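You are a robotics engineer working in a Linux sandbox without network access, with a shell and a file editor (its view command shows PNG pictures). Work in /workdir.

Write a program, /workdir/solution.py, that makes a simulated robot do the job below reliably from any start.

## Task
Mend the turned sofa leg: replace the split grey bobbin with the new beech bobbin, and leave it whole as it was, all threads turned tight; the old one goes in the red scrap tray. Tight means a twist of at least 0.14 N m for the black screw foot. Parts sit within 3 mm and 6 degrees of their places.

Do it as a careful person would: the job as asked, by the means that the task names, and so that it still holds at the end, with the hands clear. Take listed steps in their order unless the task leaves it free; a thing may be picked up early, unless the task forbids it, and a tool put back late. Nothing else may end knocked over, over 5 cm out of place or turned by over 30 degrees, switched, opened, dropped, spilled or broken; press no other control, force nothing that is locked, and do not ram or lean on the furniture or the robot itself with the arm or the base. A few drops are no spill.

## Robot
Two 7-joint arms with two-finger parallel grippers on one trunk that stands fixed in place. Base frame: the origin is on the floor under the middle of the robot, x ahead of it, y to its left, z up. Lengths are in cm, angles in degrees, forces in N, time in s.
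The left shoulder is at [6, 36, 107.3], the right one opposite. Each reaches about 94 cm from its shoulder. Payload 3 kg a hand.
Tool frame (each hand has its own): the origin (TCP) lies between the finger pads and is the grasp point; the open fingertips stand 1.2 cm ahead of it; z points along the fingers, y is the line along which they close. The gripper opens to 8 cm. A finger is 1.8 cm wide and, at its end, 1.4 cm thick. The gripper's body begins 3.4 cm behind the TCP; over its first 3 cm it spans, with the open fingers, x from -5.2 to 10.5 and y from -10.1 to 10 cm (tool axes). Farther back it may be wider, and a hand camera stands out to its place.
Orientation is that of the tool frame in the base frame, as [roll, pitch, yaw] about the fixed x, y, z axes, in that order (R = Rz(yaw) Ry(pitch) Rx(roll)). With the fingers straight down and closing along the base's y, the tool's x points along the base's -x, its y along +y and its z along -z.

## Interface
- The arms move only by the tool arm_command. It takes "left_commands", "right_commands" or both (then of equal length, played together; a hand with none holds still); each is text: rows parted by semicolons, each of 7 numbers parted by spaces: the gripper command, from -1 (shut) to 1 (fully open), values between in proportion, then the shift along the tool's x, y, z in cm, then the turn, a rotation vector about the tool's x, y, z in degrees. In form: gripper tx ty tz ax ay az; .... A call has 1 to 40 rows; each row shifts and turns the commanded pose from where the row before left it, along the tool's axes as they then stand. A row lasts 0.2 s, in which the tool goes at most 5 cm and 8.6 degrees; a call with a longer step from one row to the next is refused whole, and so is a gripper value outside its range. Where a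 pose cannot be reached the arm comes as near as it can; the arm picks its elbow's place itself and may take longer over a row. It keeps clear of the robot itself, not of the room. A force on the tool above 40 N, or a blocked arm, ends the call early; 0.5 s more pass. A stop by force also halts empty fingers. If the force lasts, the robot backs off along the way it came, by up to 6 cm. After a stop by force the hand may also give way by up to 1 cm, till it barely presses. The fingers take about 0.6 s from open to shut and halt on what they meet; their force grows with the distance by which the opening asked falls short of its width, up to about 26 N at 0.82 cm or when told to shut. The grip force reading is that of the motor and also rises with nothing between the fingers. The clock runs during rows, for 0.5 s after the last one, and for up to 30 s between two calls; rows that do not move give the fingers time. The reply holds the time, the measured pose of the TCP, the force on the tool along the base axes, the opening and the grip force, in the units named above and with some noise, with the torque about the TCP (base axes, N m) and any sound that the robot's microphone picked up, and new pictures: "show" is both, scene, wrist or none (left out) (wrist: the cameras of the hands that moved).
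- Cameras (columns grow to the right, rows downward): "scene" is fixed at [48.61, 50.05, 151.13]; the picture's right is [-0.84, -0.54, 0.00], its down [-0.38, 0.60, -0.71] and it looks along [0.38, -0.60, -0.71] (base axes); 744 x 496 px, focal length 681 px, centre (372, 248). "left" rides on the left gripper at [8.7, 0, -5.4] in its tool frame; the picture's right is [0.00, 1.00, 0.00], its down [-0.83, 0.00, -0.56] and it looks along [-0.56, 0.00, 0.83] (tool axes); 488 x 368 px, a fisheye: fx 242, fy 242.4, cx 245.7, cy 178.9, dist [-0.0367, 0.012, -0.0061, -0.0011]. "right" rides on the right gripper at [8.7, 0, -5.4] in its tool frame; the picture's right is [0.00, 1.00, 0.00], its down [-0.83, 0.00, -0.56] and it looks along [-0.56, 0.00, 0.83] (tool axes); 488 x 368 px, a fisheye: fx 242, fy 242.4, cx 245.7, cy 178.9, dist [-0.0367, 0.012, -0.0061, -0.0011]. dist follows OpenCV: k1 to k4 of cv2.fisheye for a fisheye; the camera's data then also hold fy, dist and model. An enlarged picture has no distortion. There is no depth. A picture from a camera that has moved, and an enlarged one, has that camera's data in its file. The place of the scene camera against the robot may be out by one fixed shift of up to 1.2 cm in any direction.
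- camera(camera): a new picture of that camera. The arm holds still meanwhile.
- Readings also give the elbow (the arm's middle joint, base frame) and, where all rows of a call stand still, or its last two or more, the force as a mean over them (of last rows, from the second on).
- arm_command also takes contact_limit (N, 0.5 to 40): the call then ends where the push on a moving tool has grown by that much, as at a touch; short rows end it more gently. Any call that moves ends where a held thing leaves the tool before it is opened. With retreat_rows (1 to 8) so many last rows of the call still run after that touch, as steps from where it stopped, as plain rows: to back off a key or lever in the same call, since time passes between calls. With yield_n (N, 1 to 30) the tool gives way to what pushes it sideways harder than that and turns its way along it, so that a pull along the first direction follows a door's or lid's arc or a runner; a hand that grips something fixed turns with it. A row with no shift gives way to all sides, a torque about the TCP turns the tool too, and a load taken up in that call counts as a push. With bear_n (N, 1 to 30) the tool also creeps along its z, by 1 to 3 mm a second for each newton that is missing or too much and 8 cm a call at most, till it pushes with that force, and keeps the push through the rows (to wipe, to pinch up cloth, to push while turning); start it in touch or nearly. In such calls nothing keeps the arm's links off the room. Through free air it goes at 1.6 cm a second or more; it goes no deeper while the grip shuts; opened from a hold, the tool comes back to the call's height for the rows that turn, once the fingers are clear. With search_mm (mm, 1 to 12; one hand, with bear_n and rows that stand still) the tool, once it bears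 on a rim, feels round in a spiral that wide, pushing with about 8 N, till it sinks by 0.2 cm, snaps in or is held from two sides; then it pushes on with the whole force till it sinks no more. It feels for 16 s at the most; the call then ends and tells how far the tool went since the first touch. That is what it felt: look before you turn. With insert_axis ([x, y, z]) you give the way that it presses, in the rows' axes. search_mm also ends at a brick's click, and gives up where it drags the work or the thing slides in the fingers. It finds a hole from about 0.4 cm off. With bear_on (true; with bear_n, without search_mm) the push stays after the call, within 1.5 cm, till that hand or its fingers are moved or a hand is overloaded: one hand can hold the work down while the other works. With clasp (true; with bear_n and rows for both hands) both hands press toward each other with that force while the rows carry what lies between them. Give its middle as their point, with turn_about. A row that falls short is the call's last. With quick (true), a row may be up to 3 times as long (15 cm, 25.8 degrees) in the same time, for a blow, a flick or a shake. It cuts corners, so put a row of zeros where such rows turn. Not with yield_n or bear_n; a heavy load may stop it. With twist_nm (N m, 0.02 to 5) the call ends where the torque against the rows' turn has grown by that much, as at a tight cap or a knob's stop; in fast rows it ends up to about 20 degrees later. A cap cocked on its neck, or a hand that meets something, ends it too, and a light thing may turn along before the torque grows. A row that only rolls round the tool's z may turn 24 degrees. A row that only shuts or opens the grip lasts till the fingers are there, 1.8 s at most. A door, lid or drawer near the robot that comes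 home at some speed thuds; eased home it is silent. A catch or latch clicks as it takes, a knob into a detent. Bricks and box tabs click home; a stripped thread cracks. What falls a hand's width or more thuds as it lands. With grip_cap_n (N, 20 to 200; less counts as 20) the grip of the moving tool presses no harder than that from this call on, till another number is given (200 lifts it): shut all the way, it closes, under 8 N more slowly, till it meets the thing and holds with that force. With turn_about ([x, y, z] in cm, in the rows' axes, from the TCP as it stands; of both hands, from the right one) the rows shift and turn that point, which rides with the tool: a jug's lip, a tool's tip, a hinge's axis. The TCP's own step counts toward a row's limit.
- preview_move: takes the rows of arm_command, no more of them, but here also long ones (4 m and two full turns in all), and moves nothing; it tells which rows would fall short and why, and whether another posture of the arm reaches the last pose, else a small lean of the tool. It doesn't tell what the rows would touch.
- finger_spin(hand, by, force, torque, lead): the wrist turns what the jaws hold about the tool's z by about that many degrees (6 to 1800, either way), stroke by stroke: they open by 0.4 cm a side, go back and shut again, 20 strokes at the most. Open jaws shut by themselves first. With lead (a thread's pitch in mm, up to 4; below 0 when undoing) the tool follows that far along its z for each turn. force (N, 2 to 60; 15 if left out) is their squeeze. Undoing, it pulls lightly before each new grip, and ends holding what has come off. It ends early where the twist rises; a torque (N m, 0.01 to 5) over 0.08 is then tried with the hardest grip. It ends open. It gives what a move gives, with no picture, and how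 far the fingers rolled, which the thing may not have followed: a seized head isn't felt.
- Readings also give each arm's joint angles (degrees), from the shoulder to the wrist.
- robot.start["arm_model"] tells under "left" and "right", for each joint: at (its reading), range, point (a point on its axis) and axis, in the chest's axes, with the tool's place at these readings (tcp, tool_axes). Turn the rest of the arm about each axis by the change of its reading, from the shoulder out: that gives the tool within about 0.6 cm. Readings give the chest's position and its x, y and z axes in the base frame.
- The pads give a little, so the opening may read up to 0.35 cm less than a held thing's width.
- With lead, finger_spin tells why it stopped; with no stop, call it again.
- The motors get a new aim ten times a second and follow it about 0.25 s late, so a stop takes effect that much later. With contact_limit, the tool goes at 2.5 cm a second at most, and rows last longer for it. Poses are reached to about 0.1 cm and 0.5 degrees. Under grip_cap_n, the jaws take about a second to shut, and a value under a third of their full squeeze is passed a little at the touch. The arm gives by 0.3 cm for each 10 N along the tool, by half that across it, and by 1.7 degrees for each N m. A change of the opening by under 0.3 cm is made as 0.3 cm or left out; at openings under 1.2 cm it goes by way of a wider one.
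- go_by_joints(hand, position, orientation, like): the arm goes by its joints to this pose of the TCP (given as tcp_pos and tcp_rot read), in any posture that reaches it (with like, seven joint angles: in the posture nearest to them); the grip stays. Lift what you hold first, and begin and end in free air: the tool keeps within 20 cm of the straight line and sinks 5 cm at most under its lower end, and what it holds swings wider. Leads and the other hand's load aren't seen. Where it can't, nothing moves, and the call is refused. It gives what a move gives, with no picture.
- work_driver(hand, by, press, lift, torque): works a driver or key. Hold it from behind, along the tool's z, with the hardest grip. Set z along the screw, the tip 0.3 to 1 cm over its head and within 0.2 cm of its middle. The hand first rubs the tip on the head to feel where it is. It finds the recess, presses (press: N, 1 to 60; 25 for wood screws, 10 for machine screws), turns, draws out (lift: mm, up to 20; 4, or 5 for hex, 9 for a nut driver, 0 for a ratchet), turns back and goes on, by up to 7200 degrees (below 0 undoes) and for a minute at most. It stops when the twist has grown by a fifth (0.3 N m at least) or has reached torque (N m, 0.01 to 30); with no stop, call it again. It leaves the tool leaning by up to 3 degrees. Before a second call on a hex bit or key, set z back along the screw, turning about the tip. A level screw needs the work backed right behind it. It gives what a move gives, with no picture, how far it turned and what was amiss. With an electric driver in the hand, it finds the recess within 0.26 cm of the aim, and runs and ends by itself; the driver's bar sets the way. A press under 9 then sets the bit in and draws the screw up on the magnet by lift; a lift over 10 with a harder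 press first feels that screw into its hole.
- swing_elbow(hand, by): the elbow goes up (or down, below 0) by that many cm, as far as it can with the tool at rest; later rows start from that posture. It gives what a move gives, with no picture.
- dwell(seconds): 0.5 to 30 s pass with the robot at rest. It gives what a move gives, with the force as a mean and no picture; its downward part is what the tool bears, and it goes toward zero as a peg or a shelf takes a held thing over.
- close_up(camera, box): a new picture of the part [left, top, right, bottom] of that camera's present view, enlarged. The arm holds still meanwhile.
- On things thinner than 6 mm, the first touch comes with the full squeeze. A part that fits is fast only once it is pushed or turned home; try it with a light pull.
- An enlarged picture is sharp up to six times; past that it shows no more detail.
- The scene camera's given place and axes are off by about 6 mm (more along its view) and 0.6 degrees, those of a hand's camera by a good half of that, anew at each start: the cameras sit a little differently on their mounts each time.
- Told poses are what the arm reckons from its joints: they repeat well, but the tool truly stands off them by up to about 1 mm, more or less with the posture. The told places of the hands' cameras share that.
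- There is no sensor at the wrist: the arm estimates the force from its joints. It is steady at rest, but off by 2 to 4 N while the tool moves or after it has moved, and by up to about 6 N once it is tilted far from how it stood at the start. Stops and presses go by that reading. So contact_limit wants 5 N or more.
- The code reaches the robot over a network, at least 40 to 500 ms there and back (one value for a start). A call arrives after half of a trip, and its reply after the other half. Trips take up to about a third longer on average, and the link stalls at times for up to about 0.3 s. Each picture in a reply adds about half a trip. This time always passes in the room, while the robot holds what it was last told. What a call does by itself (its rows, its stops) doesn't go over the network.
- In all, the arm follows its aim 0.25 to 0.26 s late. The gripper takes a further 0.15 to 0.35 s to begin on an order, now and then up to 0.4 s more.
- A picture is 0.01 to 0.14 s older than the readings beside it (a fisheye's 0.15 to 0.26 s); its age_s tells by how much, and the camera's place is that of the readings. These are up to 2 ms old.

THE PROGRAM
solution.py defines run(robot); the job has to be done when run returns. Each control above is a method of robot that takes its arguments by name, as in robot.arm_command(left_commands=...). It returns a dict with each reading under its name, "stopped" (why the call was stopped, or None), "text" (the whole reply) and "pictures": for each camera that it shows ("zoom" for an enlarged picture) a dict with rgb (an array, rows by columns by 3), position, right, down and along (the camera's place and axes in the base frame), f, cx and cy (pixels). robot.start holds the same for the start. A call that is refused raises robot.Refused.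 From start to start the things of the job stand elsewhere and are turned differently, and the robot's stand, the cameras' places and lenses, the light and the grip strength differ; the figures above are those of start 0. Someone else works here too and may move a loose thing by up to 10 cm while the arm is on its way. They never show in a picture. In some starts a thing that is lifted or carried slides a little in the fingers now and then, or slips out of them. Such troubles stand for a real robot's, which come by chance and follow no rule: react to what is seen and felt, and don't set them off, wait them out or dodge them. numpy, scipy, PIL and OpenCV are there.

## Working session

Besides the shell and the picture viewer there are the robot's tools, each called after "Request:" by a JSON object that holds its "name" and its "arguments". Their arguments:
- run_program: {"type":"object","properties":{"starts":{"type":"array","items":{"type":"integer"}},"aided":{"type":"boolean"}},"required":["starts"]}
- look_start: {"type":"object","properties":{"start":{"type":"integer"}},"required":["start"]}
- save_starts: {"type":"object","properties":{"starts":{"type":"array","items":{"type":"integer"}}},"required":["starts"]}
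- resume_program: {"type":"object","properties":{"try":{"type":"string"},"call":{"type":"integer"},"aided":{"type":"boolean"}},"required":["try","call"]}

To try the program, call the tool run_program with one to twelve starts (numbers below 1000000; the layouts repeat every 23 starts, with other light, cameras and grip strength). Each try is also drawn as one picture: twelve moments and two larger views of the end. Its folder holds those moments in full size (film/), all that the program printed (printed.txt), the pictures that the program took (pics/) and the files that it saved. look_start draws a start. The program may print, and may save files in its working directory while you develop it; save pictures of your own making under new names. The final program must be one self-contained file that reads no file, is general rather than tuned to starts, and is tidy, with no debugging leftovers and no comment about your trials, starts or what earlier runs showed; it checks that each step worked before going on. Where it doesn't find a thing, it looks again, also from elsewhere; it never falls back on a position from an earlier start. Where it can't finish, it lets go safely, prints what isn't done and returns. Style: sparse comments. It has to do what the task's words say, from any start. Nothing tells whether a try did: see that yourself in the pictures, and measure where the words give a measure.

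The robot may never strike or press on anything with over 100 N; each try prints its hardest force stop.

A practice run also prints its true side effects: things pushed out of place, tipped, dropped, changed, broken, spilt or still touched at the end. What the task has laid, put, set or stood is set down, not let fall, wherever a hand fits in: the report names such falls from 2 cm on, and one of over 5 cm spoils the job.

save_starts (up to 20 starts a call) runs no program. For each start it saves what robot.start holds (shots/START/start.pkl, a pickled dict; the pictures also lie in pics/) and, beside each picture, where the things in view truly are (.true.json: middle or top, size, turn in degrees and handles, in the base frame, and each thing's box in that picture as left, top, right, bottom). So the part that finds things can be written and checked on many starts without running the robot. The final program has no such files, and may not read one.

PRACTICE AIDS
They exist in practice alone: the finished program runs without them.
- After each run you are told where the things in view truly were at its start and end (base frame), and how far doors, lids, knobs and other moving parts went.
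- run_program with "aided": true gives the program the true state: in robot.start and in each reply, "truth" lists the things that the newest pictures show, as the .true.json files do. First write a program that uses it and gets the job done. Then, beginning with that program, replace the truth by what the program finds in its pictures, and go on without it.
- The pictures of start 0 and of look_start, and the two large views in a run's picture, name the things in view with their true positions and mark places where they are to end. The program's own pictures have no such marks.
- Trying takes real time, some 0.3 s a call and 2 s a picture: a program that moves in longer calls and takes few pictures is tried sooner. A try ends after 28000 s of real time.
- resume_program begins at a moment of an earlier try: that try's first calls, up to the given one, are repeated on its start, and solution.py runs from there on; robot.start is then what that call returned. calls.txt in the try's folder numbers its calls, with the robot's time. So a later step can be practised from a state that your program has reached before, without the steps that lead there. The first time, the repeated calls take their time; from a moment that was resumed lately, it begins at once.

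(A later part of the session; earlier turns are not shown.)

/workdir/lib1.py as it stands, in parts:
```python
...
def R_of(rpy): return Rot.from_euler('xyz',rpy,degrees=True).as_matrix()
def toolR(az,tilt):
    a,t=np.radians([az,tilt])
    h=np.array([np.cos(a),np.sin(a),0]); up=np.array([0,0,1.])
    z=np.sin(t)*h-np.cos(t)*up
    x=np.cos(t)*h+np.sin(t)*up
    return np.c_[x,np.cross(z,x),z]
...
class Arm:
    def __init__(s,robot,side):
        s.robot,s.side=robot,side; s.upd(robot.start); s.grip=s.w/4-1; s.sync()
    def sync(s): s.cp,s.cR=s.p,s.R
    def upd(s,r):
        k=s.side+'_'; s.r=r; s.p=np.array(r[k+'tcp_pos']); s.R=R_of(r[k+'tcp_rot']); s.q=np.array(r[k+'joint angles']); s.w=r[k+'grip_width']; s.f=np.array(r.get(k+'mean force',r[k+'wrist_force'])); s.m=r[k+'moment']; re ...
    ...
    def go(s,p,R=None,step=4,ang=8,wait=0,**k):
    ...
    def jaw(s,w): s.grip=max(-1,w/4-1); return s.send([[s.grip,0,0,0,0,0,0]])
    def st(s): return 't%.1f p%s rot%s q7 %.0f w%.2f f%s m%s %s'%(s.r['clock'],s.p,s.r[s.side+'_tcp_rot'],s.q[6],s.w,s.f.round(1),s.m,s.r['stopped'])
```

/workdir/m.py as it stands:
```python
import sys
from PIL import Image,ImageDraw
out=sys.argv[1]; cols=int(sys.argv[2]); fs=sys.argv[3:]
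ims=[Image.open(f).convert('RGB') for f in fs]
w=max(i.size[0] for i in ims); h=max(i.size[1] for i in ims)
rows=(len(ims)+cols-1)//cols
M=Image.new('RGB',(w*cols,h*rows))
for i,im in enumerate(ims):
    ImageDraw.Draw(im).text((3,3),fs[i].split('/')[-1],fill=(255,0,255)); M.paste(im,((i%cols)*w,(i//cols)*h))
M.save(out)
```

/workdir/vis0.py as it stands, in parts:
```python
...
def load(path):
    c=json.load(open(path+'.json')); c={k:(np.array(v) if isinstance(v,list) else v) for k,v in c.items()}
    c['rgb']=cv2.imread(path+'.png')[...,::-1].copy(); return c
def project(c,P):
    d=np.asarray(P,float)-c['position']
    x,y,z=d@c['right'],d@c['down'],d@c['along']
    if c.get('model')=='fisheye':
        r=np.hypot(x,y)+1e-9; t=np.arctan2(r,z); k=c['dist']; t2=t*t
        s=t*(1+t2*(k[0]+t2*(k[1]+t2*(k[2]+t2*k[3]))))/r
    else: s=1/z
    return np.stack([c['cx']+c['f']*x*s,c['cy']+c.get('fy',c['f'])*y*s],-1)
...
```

View /workdir/my/a.png

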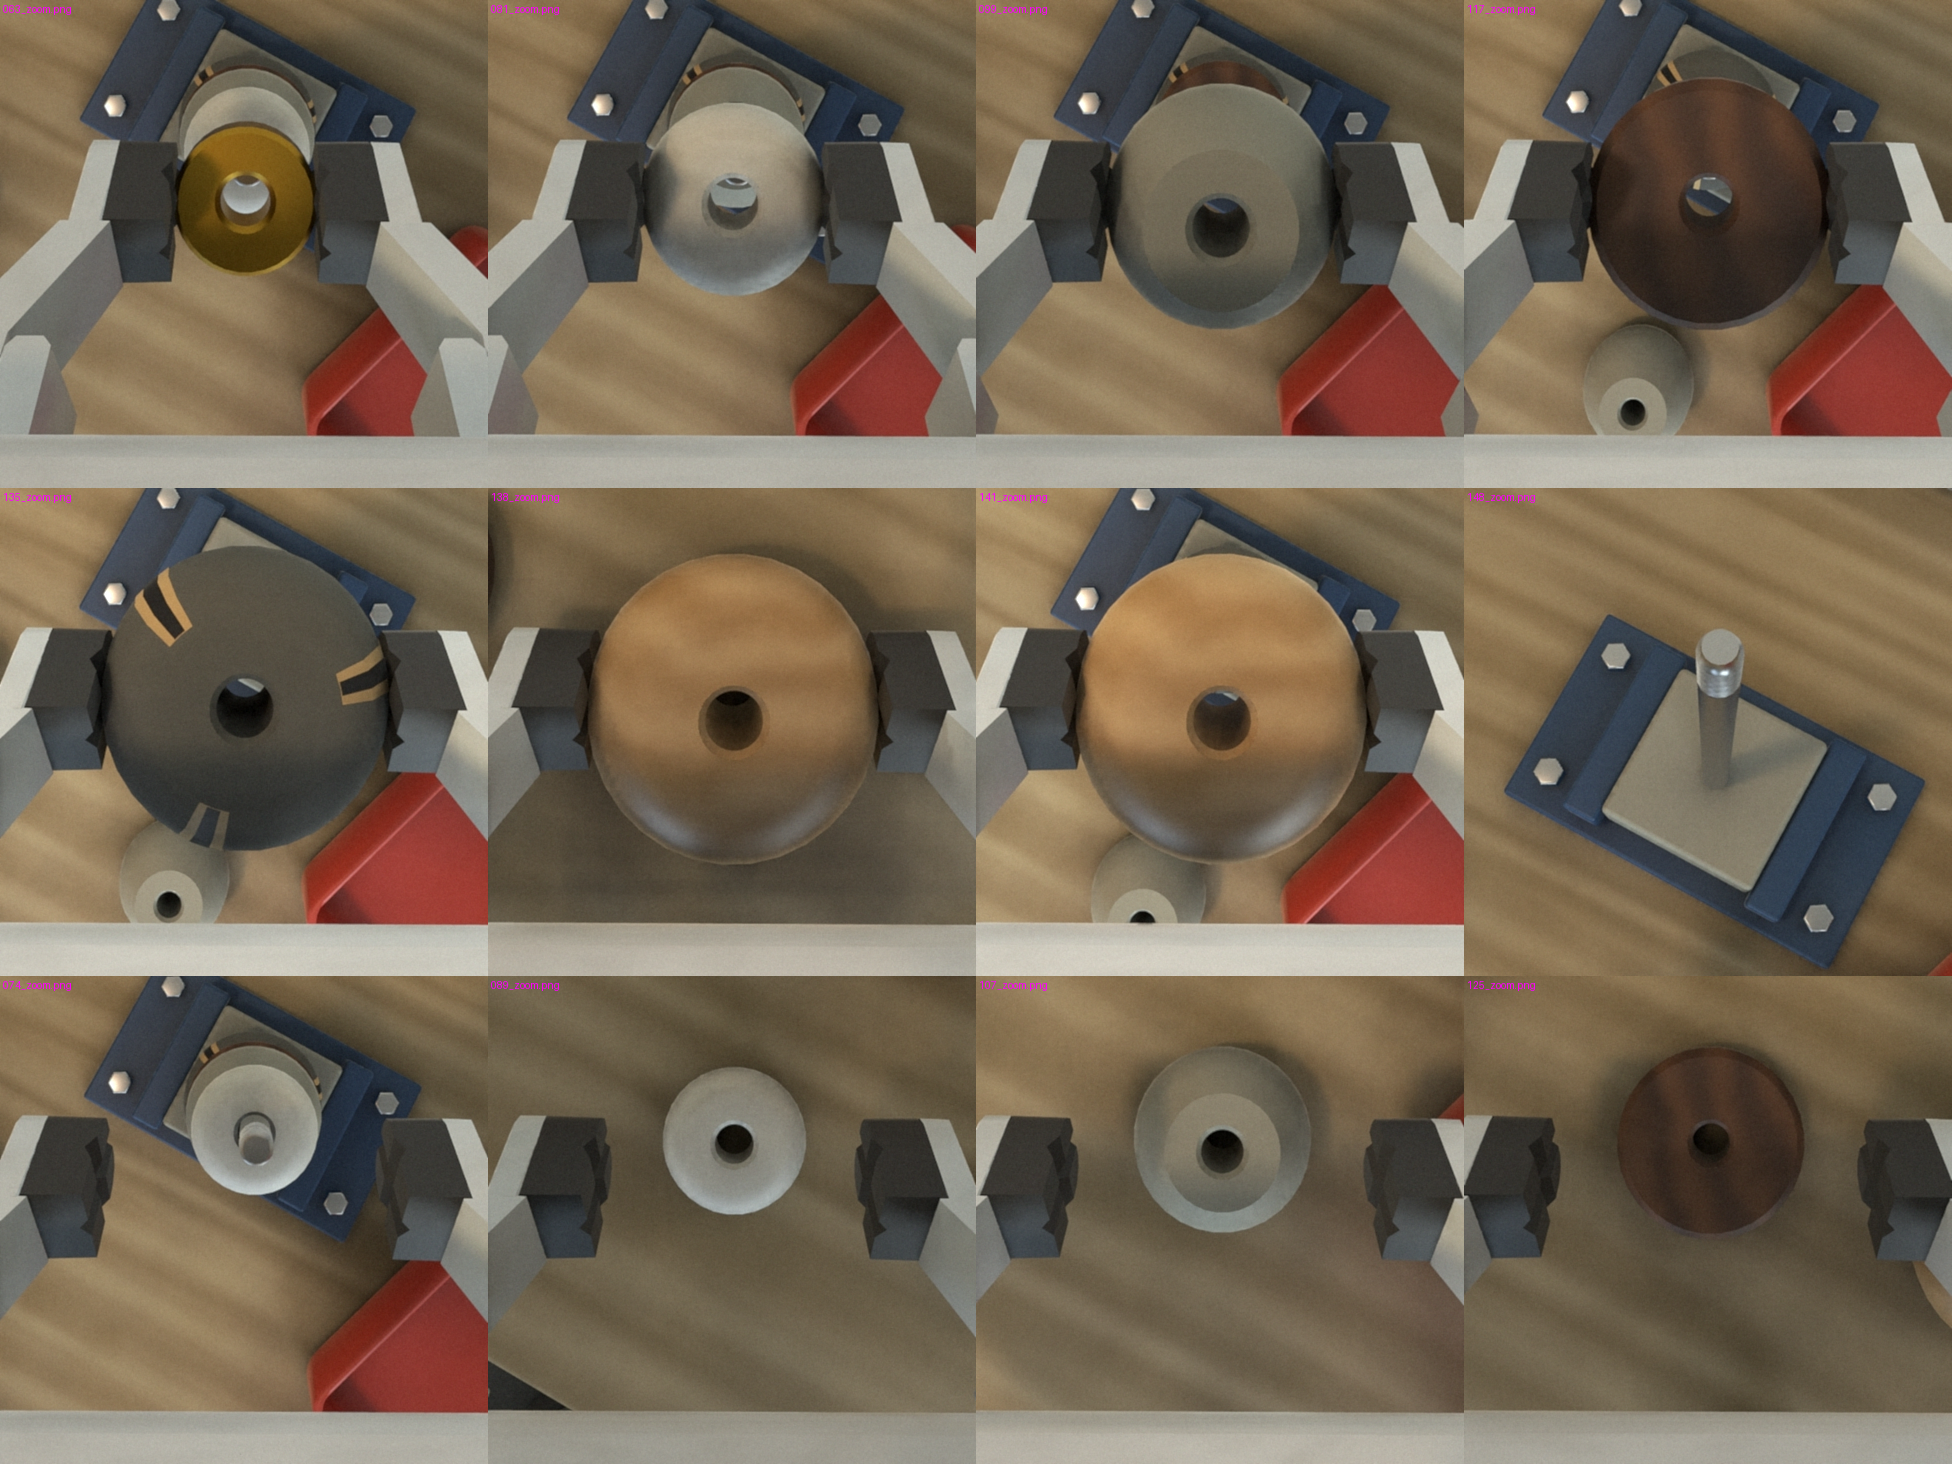

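```bash
cd /workdir; cat > v2.py <<'E'
import pickle,numpy as np,cv2
d=pickle.load(open(f'runs/008_start4/log.pkl','rb'))
out=[]
for k,(x0,y0) in [('f3',(40,140)),('foot1',(0,185))]:
    im=d[k]['rgb'][y0:y0+190,x0:x0+ (420 if k=='f3' else 488)]
    im=cv2.resize((255*(im/255)**.7).astype(np.uint8),None,fx=3.6,fy=3.6,interpolation=cv2.INTER_CUBIC)
    for x in range(0,500,20):
        if x>=x0: cv2.line(im,(int((x-x0)*3.6),0),(int((x-x0)*3.6),8),(255,0,255)); cv2.putText(im,str(x),(int((x-x0)*3.6)-10,20),0,.4,(255,0,255))
    for y in range(0,500,20):
        if y>=y0: cv2.line(im,(0,int((y-y0)*3.6)),(8,int((y-y0)*3.6)),(255,0,255)); cv2.putText(im,str(y),(10,int((y-y0)*3.6)+4),0,.4,(255,0,255))
    out.append(np.pad(im,((0,0),(0,1760-im.shape[1]),(0,0))))
    print(k,d[k]['w'],d[k]['f'],d[k]['cx'],d[k]['cy'])
cv2.imwrite('my/a.png',np.vstack(out)[...,::-1])
E
python3 v2.py; python3 -c "
import pickle
d=pickle.load(open('/workdir/shots/0/start.pkl','rb'))
import numpy as np
for s in ['left','right']: print(s,{k:np.round(v,2).tolist() for k,v in d['arm_model'][s].items()})"
```

```text
f3 2.98 580.6 246.2 -14.9
foot1 4.98 596.8 246.2 25.0Traceback (most recent call last):
  File "<string>", line 5, in <module>
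    for s in ['left','right']: print(s,{k:np.round(v,2).tolist() for k,v in d['arm_model'][s].items()})
                                          ~~~~~~~~^^^^^
    return _wrapfunc(a, 'round', decimals=decimals, out=out)
    return _wrapit(obj, method, *args, **kwds)
    result = getattr(arr, method)(*args, **kwds)
numpy._core._exceptions._UFuncOutputCastingError: Cannot cast ufunc 'multiply' output from dtype('float64') to dtype('bool') with casting rule 'same_kind'
```

View /workdir/my/a.png

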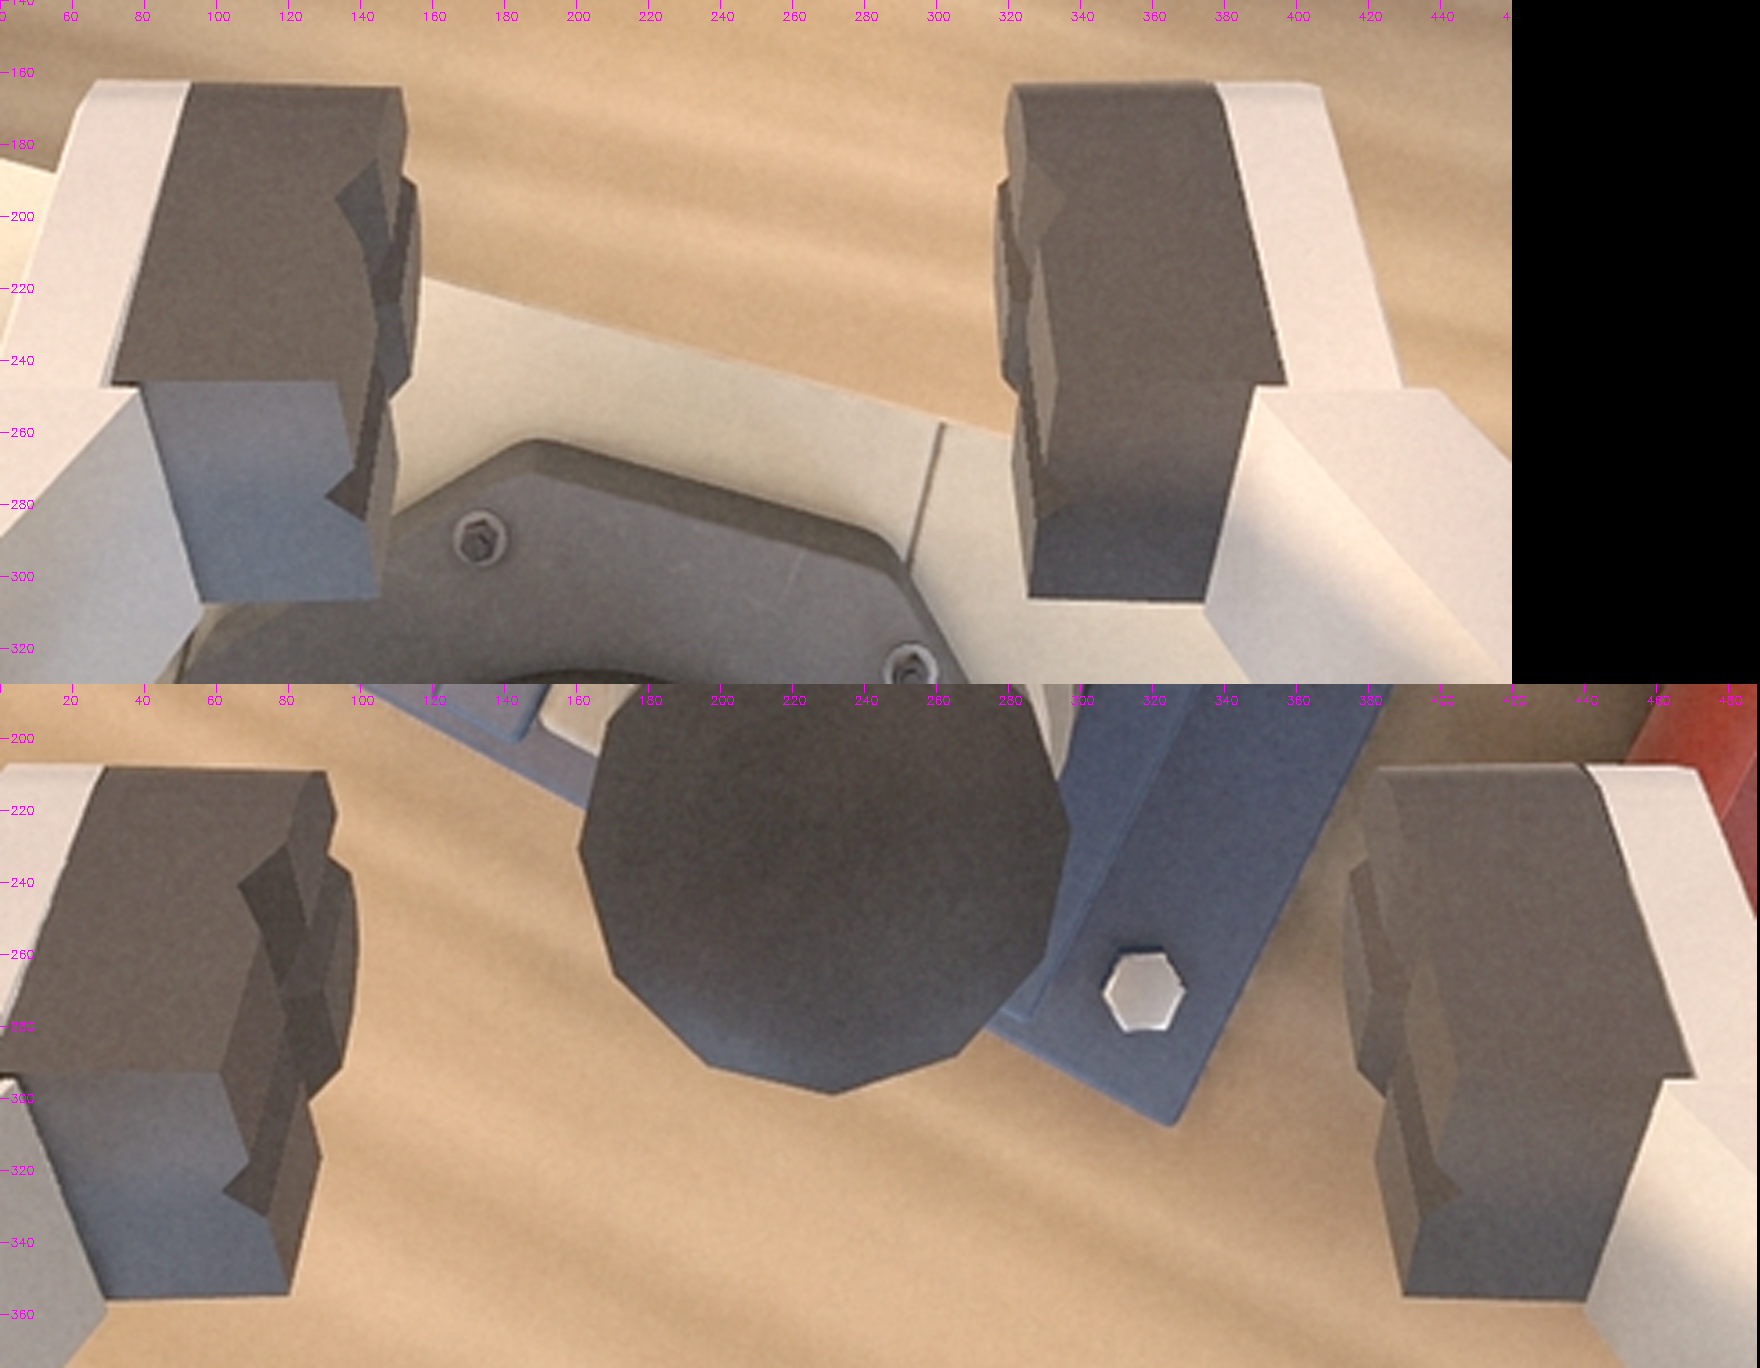

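```bash
cd /workdir; ls runs/003_start1/pics/*.png runs/004_start1/pics/*.png my | tr '\n' ' '; python3 -c "
import pickle
d=pickle.load(open('/workdir/shots/0/start.pkl','rb'))
print(d['arm_model'].keys())
for s in ['left','right']: print(s,d['arm_model'][s])"
```

```text
runs/003_start1/pics/000_left.png runs/003_start1/pics/000_right.png runs/003_start1/pics/000_scene.png runs/003_start1/pics/001_zoom.png runs/003_start1/pics/002_zoom.png runs/003_start1/pics/003_zoom.png runs/003_start1/pics/004_zoom.png runs/003_start1/pics/005_zoom.png runs/003_start1/pics/010_scene.png runs/003_start1/pics/011_right.png runs/003_start1/pics/012_right.png runs/003_start1/pics/012_scene.png runs/003_start1/pics/013_zoom.png runs/003_start1/pics/014_right.png runs/003_start1/pics/014_scene.png runs/003_start1/pics/015_zoom.png runs/004_start1/pics/000_left.png runs/004_start1/pics/000_right.png runs/004_start1/pics/000_scene.png runs/004_start1/pics/003_left.png runs/004_start1/pics/007_zoom.png runs/004_start1/pics/008_zoom.png runs/004_start1/pics/012_zoom.png runs/004_start1/pics/015_zoom.png runs/004_start1/pics/017_zoom.png runs/004_start1/pics/020_zoom.png runs/004_start1/pics/024_zoom.png runs/004_start1/pics/027_zoom.png runs/004_start1/pics/030_zoom.png  my: a.png b.png e6_f3.png e6_foot1.png e6_foot2.png e6_s1.png e6_s2.png h0.png h1.png h2.png h3.png h4.png h5.png scenes0.png scenes1.png scenes2.png scenes3.png dict_keys(['left', 'right'])
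left {'at': [7.08, -13.88, 7.86, 135.81, 2.17, 57.81, 13.58], 'range': [[-164.0, 164.0], [-99.0, 99.0], [-164.0, 164.0], [6.0, 174.0], [-164.0, 164.0], [-33.0, 179.0], [-209.0, 119.0]], 'point': [[6.0, 36.0, 0.0], [6.0, 36.0, 0.0], [-1.52, 36.93, 30.68], [6.21, 34.84, 32.64], [42.04, 25.88, 19.26], [42.04, 25.88, 19.26], [50.62, 23.82, 8.58]], 'axis': [[0.0, 0.0, -1.0], [0.1233, 0.9924, 0.0], [0.2381, -0.0296, -0.9708], [0.254, 0.9667, 0.0328], [-0.8242, 0.1985, 0.5304], [0.2346, 0.9721, 0.0007], [-0.0028, -0.0001, 1.0]], 'slides': [False, False, False, False, False, False, False], 'tcp': [50.65, 23.82, -1.42], 'tool_axes': [[-1.0, -0.0002, -0.0028], [-0.0002, 1.0, 0.0001], [0.0028, 0.0001, -1.0]]}
right {'at': [4.71, -19.09, 4.63, 129.88, 1.62, 69.15, 8.49], 'range': [[-164.0, 164.0], [-99.0, 99.0], [-164.0, 164.0], [6.0, 174.0], [-164.0, 164.0], [-33.0, 179.0], [-209.0, 119.0]], 'point': [[6.0, -36.0, 0.0], [6.0, -36.0, 0.0], [-4.3, -36.85, 29.86], [3.39, -35.55, 32.55], [41.75, -29.57, 26.6], [41.75, -29.57, 26.6], [50.46, -28.27, 15.9]], 'axis': [[0.0, 0.0, 1.0], [-0.0821, 0.9966, 0.0], [-0.3259, -0.0269, 0.945], [-0.1578, 0.9871, -0.0264], [0.9243, 0.1383, -0.3558], [-0.148, 0.989, 0.0], [0.0002, 0.0, -1.0]], 'slides': [False, False, False, False, False, False, False], 'tcp': [50.46, -28.27, 5.9], 'tool_axes': [[-1.0, -0.0003, -0.0002], [-0.0003, 1.0, 0.0], [0.0002, 0.0, -1.0]]}
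```

```bash
cd /workdir; P=runs/003_start1/pics; python3 m.py my/a.png 3 $P/013_zoom.png $P/015_zoom.png $P/001_zoom.png; cat $P/013_zoom.json; cat $P/015_zoom.json
```

```text
{"position": [65.69, -4.27, 98.32], "right": [0.4687, -0.8834, 0.0034], "down": [-0.7945, -0.4232, -0.4354], "along": [0.386, 0.2014, -0.9003], "f": 588.0, "cx": 231.0, "cy": 330.2, "age_s": 0.18}{"position": [64.95, -4.61, 98.24], "right": [0.4692, -0.8831, 0.0026], "down": [-0.7603, -0.4055, -0.5075], "along": [0.4492, 0.2361, -0.8617], "f": 598.1, "cx": 231.1, "cy": 210.3, "age_s": 0.204}
```

View /workdir/my/a.png

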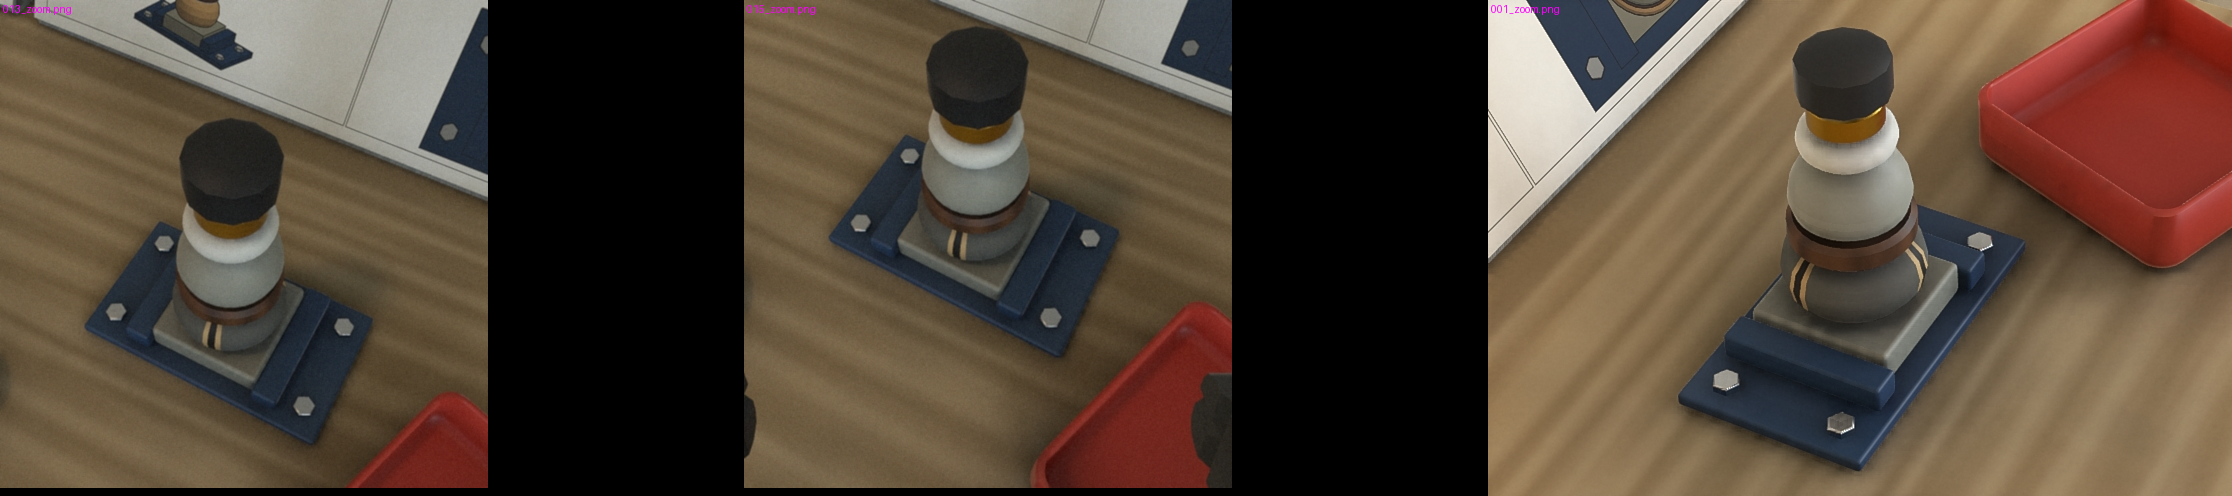

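```bash
cd /workdir; sed -i 's/s.grip=s.w\/4-1; s.sync()/s.grip=min(1,s.w\/4-1); s.sync()/' lib1.py; cat > ex10.py <<'E'
def run(robot):
    L=Arm(robot,'left'); A=Arm(robot,'right'); log={}
    def shot(name,arm,box): 
        r=robot.close_up(camera=arm.side,box=box); arm.upd(r); log[name]=dict(r['pictures']['zoom'],tcp=arm.p,R=arm.R,w=arm.w)
    L.go([66,20,92],toolR(90,0)); L.go([70,14,90],toolR(-15,40))
    for w in [1.5,4,7]: L.jaw(w); shot(f'L{w}',L,[115,160,375,340])
    L.go([60,30,100],toolR(90,0)); L.go([42,36,106])
    A.go([56,-14,102],toolR(-90,0),ang=8.4); A.go([68,-2,92],toolR(28,40))
    for w in [1.5,4,7]: A.jaw(w); shot(f'R{w}',A,[115,160,375,340])
    A.jaw(8); A.go([58,-10,100],toolR(-30,0))
    h=np.array([np.cos(.45),np.sin(.45),0]); n=np.array([-h[1],h[0],0])
    R=np.c_[n,np.cross(h,n),h]; p=np.array([76.5,1.5,90])-13*h
    A.upd(robot.go_by_joints(hand='right',position=p.tolist(),orientation=Rot.from_matrix(R).as_euler('xyz',degrees=True).tolist())); A.sync()
    A.go(A.p-[0,0,5.5],step=2,contact_limit=10,show='wrist'); print(A.st(),A.q)
    shot('side',A,[130,90,290,220])
    pickle.dump(log,open('log.pkl','wb'))
E
cat lib1.py ex10.py > solution.py
```

```text
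(no output)
```

Request:
{"name": "run_program", "arguments": {"starts": [4], "aided": true}}

```text
start 4: the program crashed; ended at 8 s after 4 calls; force stops 0; side effects: none; picture: runs/012_start4/film.png
truly, at the start (base frame, cm): new beech bobbin middle [65.0, -10.0, 74.2], turned 124.0 degrees; dark leg collar middle [76.5, 1.5, 77.8], turned -90.0 degrees; grey leg baluster middle [76.5, 1.5, 79.6], turned -90.0 degrees; white leg bead middle [76.5, 1.5, 81.5], turned -90.0 degrees; brass leg ferrule middle [76.5, 1.5, 82.6], turned -90.0 degrees; black screw foot middle [76.5, 1.5, 84.1], turned -90.0 degrees; split grey bobbin middle [76.5, 1.5, 76.0], turned -90.0 degrees; scrap tray top [81.4, -12.3, 73.4], turned -92.0 degrees; green velvet swatch middle [64.0, 28.8, 74.4], turned -90.0 degrees; teal corduroy swatch middle [62.0, 36.4, 74.4], turned -90.0 degrees
truly, at the end (base frame, cm): new beech bobbin middle [65.0, -10.0, 74.2], turned 124.0 degrees; dark leg collar middle [76.5, 1.5, 77.8], turned -90.0 degrees; grey leg baluster middle [76.5, 1.5, 79.6], turned -90.0 degrees; white leg bead middle [76.5, 1.5, 81.5], turned -90.0 degrees; brass leg ferrule middle [76.5, 1.5, 82.6], turned -90.0 degrees; black screw foot middle [76.5, 1.5, 84.1], turned -90.0 degrees; split grey bobbin middle [76.5, 1.5, 76.0], turned -90.0 degrees; scrap tray top [81.4, -12.3, 73.4], turned -92.0 degrees; green velvet swatch middle [64.0, 28.8, 74.4], turned -90.0 degrees; red canvas swatch middle [78.0, 28.8, 74.4], turned -90.0 degrees; ribbed card rest middle [72.0, 32.6, 73.6], turned -90.0 degrees; blue twill swatch middle [78.2, 36.4, 74.4], turned -90.0 degrees; teal corduroy swatch middle [62.0, 36.4, 74.4], turned -90.0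 degrees; sofa leg leaflet middle [98.3, 0.5, 86.3], turned -90.0 degrees; red scrap tray middle [81.4, -12.3, 74.4], turned -92.0 degrees; brass post cap middle [60.0, 42.8, 73.6], turned -90.0 degrees
Traceback (most recent call last):
  File "solution.py", line 51, in run
    for w in [1.5,4,7]: L.jaw(w); shot(f'L{w}',L,[115,160,375,340])
                                  ~~~~^^^^^^^^^^^^^^^^^^^^^^^^^^^^^
  File "solution.py", line 49, in shot
    r=robot.close_up(camera=arm.side,box=box); arm.upd(r); log[name]=dict(r['pictures']['zoom'],tcp=arm.p,R=arm.R,w=arm.w)
                                               ~~~~~~~^^^
  File "solution.py", line 18, in upd
    k=s.side+'_'; s.r=r; s.p=np.array(r[k+'tcp_pos']); s.R=R_of(r[k+'tcp_rot']); s.q=np.array(r[k+'joint angles']); s.w=r[k+'grip_width']; s.f=np.array(r.get(k+'mean force',r[k+'wrist_force'])); s.m=r[k+'moment']; return r
                                      ~^^^^^^^^^^^^^
KeyError: 'left_tcp_pos'
```

```bash
cd /workdir; sed -i 's/ arm.upd(r); log/ log/' ex10.py; cat lib1.py ex10.py > solution.py
```

```text
(no output)
```

Request:
{"name": "run_program", "arguments": {"starts": [4], "aided": true}}

```text
start 4: the program ran to its end; ended at 38 s after 23 calls; force stops 0; side effects: none; picture: runs/013_start4/film.png
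truly, at the start (base frame, cm): new beech bobbin middle [65.0, -10.0, 74.2], turned 124.0 degrees; dark leg collar middle [76.5, 1.5, 77.8], turned -90.0 degrees; grey leg baluster middle [76.5, 1.5, 79.6], turned -90.0 degrees; white leg bead middle [76.5, 1.5, 81.5], turned -90.0 degrees; brass leg ferrule middle [76.5, 1.5, 82.6], turned -90.0 degrees; black screw foot middle [76.5, 1.5, 84.1], turned -90.0 degrees; split grey bobbin middle [76.5, 1.5, 76.0], turned -90.0 degrees; scrap tray top [81.4, -12.3, 73.4], turned -92.0 degrees; green velvet swatch middle [64.0, 28.8, 74.4], turned -90.0 degrees; teal corduroy swatch middle [62.0, 36.4, 74.4], turned -90.0 degrees
truly, at the end (base frame, cm): new beech bobbin middle [65.0, -10.0, 74.2], turned 124.0 degrees; dark leg collar middle [76.5, 1.5, 77.8], turned -90.0 degrees; grey leg baluster middle [76.5, 1.5, 79.6], turned -90.0 degrees; white leg bead middle [76.5, 1.5, 81.5], turned -90.0 degrees; brass leg ferrule middle [76.5, 1.5, 82.6], turned -90.0 degrees; black screw foot middle [76.5, 1.5, 84.1], turned -90.0 degrees; split grey bobbin middle [76.5, 1.5, 76.0], turned -90.0 degrees; scrap tray top [81.4, -12.3, 73.4], turned -92.0 degrees; red scrap tray middle [81.4, -12.3, 74.4], turned -92.0 degrees; sofa leg leaflet middle [98.3, 0.5, 86.3], turned -90.0 degrees; green velvet swatch middle [64.0, 28.8, 74.4], turned -90.0 degrees; red canvas swatch middle [78.0, 28.8, 74.4], turned -90.0 degrees; teal corduroy swatch middle [62.0, 36.4, 74.4], turned -90.0 degrees; brass post cap middle [60.0, 42.8, 73.6], turned -90.0 degrees; brass post cap middle [60.0, 47.6, 73.6], turned -90.0 degrees; ribbed card rest middle [72.0, 32.6, 73.6], turned -90.0 degrees
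t38.2 p[64.79 -4.17 84.51] rot[90.0, 0.1, 115.6] q7 -146 w8.00 f[-1.6 -1.2  0.6] m[0.01, 0.11, 0.01] None [ -40.2   81.    62.3  120.1  154.4   58.6 -146.2]
```

```bash
cd /workdir; ls runs/013_start4/pics/*.png; python3 m.py my/a.png 4 runs/013_start4/pics/0[0-9][0-9]_zoom.png $(ls runs/013_start4/pics/*right.png | tail -1)
```

```text
runs/013_start4/pics/000_left.png
runs/013_start4/pics/000_right.png
runs/013_start4/pics/000_scene.png
runs/013_start4/pics/005_zoom.png
runs/013_start4/pics/007_zoom.png
runs/013_start4/pics/009_zoom.png
runs/013_start4/pics/017_zoom.png
runs/013_start4/pics/019_zoom.png
runs/013_start4/pics/021_zoom.png
runs/013_start4/pics/027_right.png
runs/013_start4/pics/028_zoom.png
```

View /workdir/my/a.png

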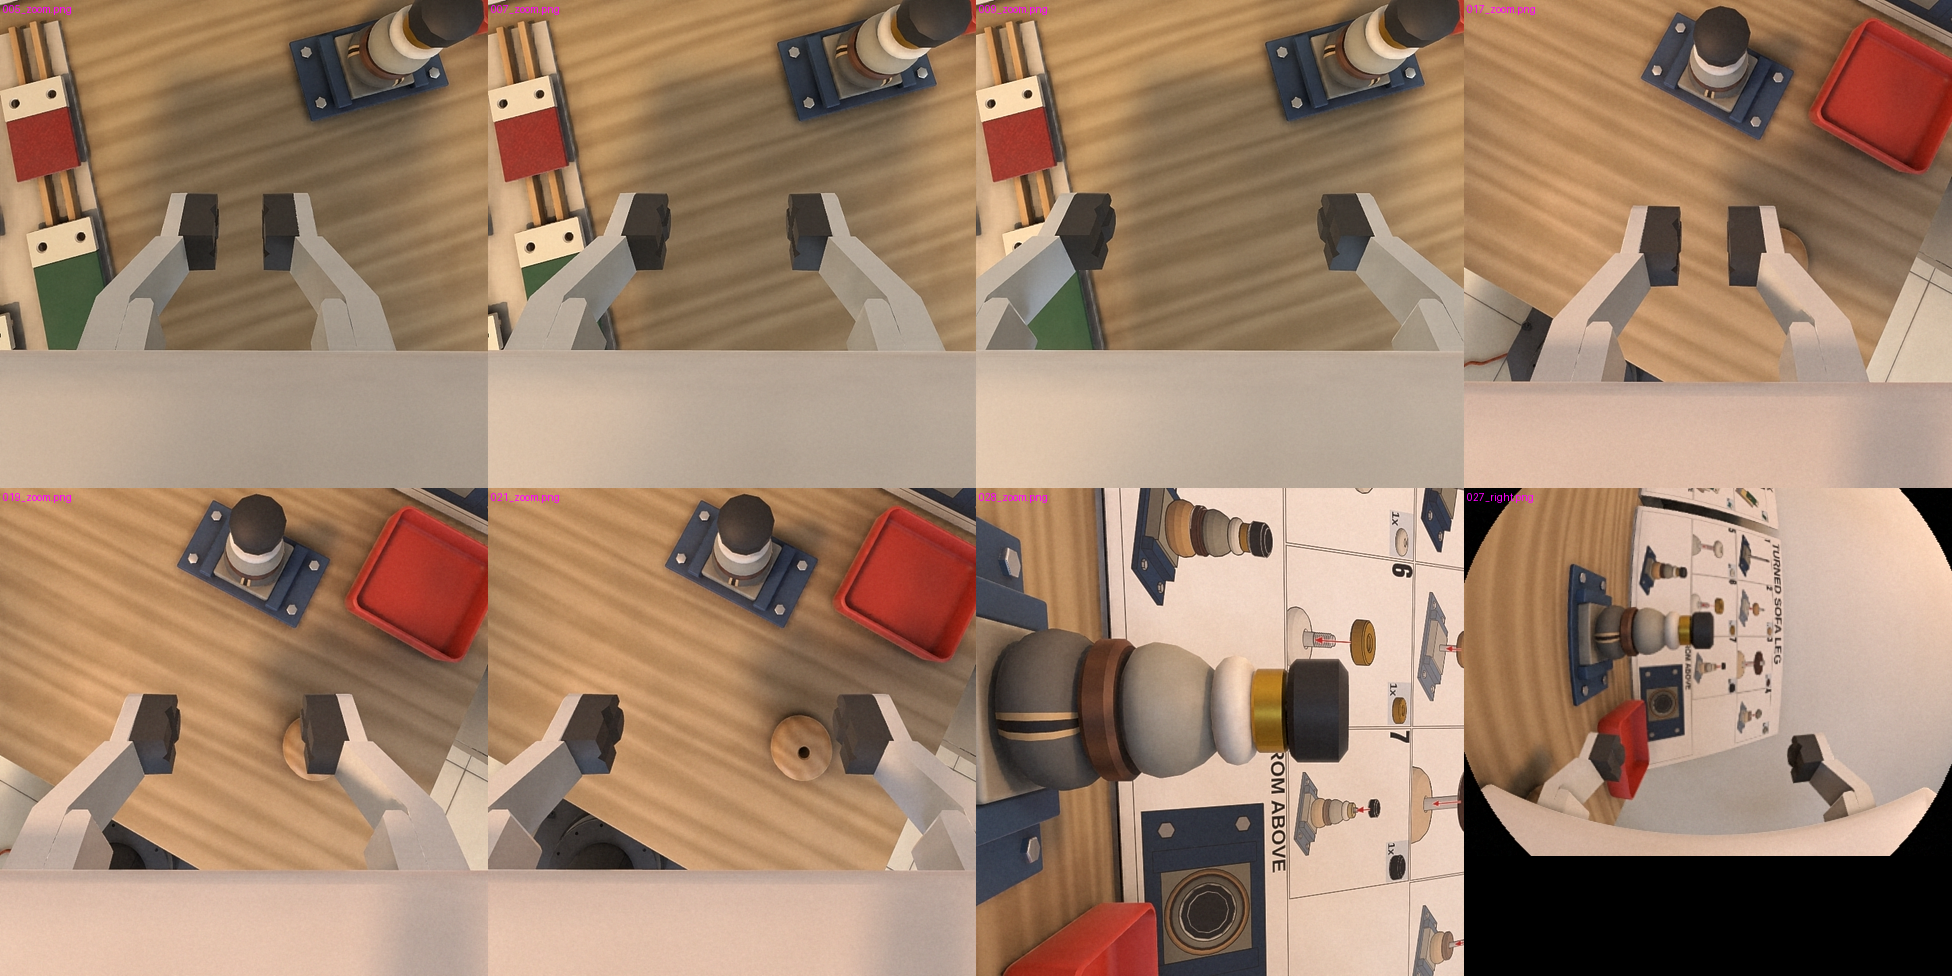

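```bash
cd /workdir; cat > v3.py <<'E'
import pickle,numpy as np,cv2
from vis0 import *
c=pickle.load(open('runs/013_start4/log.pkl','rb'))['side']
leg=np.array([76.5,1.5,0]); d=leg-c['position']; d[2]=0; d/=np.linalg.norm(d); n=np.array([d[1],-d[0],0]); print(c['position'])
s=110
Z,U=np.meshgrid(np.arange(85.6,73.5,-1/s),np.arange(-3.3,3.3,1/s),indexing='ij')
P=leg+U[...,None]*n; P[...,2]=Z
u=project(c,P).astype(np.float32)-.5
im=cv2.remap(c['rgb'],u[...,0],u[...,1],cv2.INTER_CUBIC); im=(255*(im/255)**.75).astype(np.uint8); g=im.copy()
for z in np.arange(74,85.6,.5):
    r=int((85.6-z)*s); cv2.line(g,(0,r),(g.shape[1],r),(0,255,255),1); cv2.putText(g,str(z),(2,r-2),0,.45,(255,0,255))
for x in np.arange(-3,3.1,.5):
    r=int((x+3.3)*s); cv2.line(g,(r,0),(r,g.shape[0]),(0,255,255),1); cv2.putText(g,str(x),(r+2,12),0,.45,(255,0,255))
cv2.imwrite('my/a.png',cv2.addWeighted(g,.6,im,.4,0)[...,::-1])
E
python3 v3.py
```

```text
[56.3   1.32 84.61]
```

View /workdir/my/a.png

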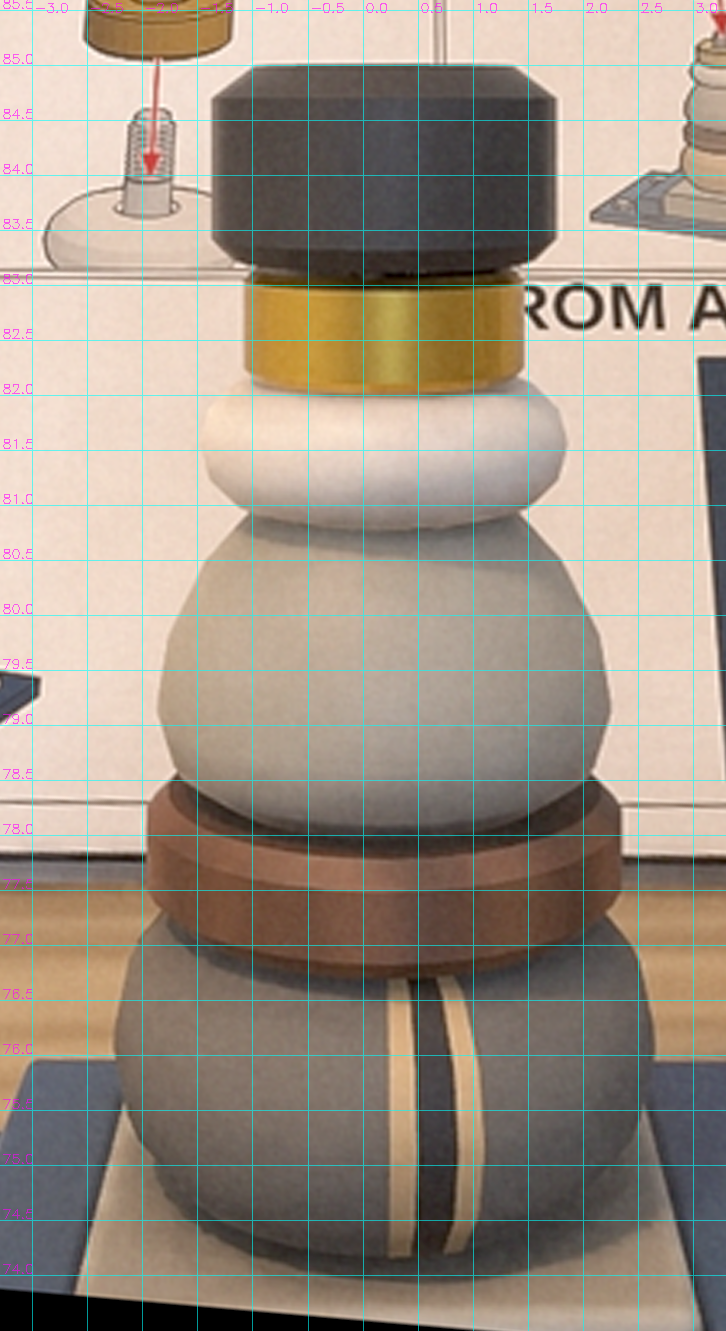

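```bash
mkdir -p /workdir/src; cd /workdir; cat > src/a_head.py <<'E'
"""Mends the turned sofa leg: takes it apart, swaps the split bobbin for the new one and rebuilds it."""
from dataclasses import dataclass, field, replace

import cv2
import numpy as np
from scipy.spatial.transform import Rotation

UP = np.array([0.0, 0.0, 1.0])
TABLE = 73.0
TRAY_FLOOR, TRAY_RIM, TRAY_HALF = 73.4, 75.8, 5.0
STACK_BASE, ROD_TOP, ROD_RADIUS = 74.8, 84.1, 0.4


class Trouble(Exception):
    """A step did not work and may be tried again."""


def turn(axis, degrees):
    return Rotation.from_rotvec(np.asarray(axis, float) * degrees, degrees=True).as_matrix()


def heading(degrees):
    return np.array([np.cos(np.radians(degrees)), np.sin(np.radians(degrees)), 0.0])


def unit(v):
    return v / (np.linalg.norm(v, axis=-1, keepdims=True) + 1e-12)


def angle_between(a, b):
    return np.degrees(np.arccos(np.clip(unit(a) @ unit(b), -1, 1)))


def at_height(point, z):
    return np.array([point[0], point[1], z])


def apart(a, b):
    return float(np.hypot(a[0] - b[0], a[1] - b[1]))


def grid(xs, ys, zs=(0.0,)):
    return np.stack(np.meshgrid(xs, ys, zs, indexing="ij"), -1).reshape(-1, 3)
E
cat > v4.py <<'E'
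import pickle,numpy as np,cv2
from scipy.optimize import least_squares
d=pickle.load(open('runs/008_start4/log.pkl','rb'))
st=pickle.load(open('shots/4/start.pkl','rb'))
from lib1 import R_of
for s in range(0,23,5):
  st=pickle.load(open(f'shots/{s}/start.pkl','rb'))
  for side in ['left','right']:
    c=st['pictures'][side]; R=R_of(st[side+'_tcp_rot']); print(side,(R.T@(c['position']-np.array(st[side+'_tcp_pos']))).round(3),(R.T@c['along']).round(4),(R.T@c['right']).round(4),c['f'],c['cx'],c['cy'])
def proj(c,Q,t):
    P=c['tcp']+(Q+t)@c['R'].T; e=P-c['position']; z=e@c['along']; return np.c_[c['cx']+c['f']*(e@c['right'])/z,c['cy']+c['f']*(e@c['down'])/z]
obs=[('f3',-1,dict(B=(93,163),C=(71,246.5),D=(80,246.5),E=(96,307),F=(145,306),A=(151.5,164))),('f3',1,dict(A=(321.5,163),B=(378,162.5),C=(397,246.5),D=(388.5,247),E=(374,307.5),F=(326,306))),
('foot1',-1,dict(A=(90.5,209),B=(29,208),D=(5,293.5),E=(29.5,356),F=(80.5,355))),('foot1',1,dict(A=(382,208),B=(439,207),C=(470.5,294.5),D=(461.5,295),E=(440.5,356.5),F=(389.5,355)))]
def pts(x,h,s):
    a,b,c,dd,e,f,zr=x[:7]
    M=dict(A=(.88,h+a,1.2),B=(.88,h+b,1.2),C=(.88,h+c,zr),D=(.88,h+dd,zr),E=(-.88,h+e,zr),F=(-.88,h+f,zr))
    return {k:np.array([v[0],s*v[1],v[2]]) for k,v in M.items()}
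def res(x):
    r=[]
    for k,s,o in obs:
        c=d[k]; M=pts(x,c['w']/2,s)
        for n,uv in o.items(): r+=list(proj(c,M[n][None],x[7:10])[0]-uv)
    return np.array(r)
o=least_squares(res,[0,1,1.1,1,1,0,-.8,0,0,0]); print(o.x.round(3),o.fun.round(1))
E
python3 v4.py
```

```text
left [ 8.682 -0.02  -5.28 ] [-5.617e-01 -7.000e-04  8.273e-01] [-1.3e-03  1.0e+00 -1.0e-04] 242.0 245.7 178.9
right [ 8.6   0.01 -5.44] [-5.624e-01 -6.000e-04  8.269e-01] [-1.3e-03  1.0e+00 -1.0e-04] 242.0 245.7 178.9
left [ 8.62  0.03 -5.26] [-5.620e-01  2.000e-04  8.272e-01] [6.e-04 1.e+00 2.e-04] 242.0 245.7 178.9
right [ 8.701 -0.054 -5.475] [-5.614e-01  1.000e-04  8.276e-01] [1.5e-03 1.0e+00 9.0e-04] 242.0 245.7 178.9
left [ 8.64  0.03 -5.27] [-0.5617 -0.0018  0.8274] [-0.0015  1.      0.0012] 242.0 245.7 178.9
right [ 8.7  -0.05 -5.46] [-0.5621 -0.0015  0.8271] [-8.0e-04  1.0e+00  1.3e-03] 242.0 245.7 178.9
left [ 8.66   0.035 -5.29 ] [-0.5629  0.0012  0.8265] [ 7.e-04  1.e+00 -8.e-04] 242.0 245.7 178.9
right [ 8.61 -0.04 -5.43] [-5.626e-01  3.000e-04  8.267e-01] [ 4.e-04  1.e+00 -0.e+00] 242.0 245.7 178.9
left [ 8.69 -0.02 -5.26] [-5.616e-01 -6.000e-04  8.274e-01] [-1.4e-03  1.0e+00 -3.0e-04] 242.0 245.7 178.9
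right [ 8.62  0.08 -5.48] [-5.619e-01 -5.000e-04  8.273e-01] [-8.e-04  1.e+00  1.e-04] 242.0 245.7 178.9
[ 0.031  1.058  1.095  0.932  0.93   0.084 -0.413 -0.573 -0.07   0.202] [ 5.5 -1.   3.3 -0.6  4.7 -0.6  4.7 -2.7  4.5 -1.7  4.2 -2.   3.8 -0.9
  4.6 -0.4  7.9 -0.4  6.  -0.9  5.9 -2.9  5.1 -1.5 -6.6  0.2 -4.6  1.3
 -5.   3.5 -4.9  1.3 -5.2  2.2 -6.2  0.6 -3.7  1.5 -4.5  1.6 -6.3  1.1
 -6.1 -0.1 -5.7  1.5]
```

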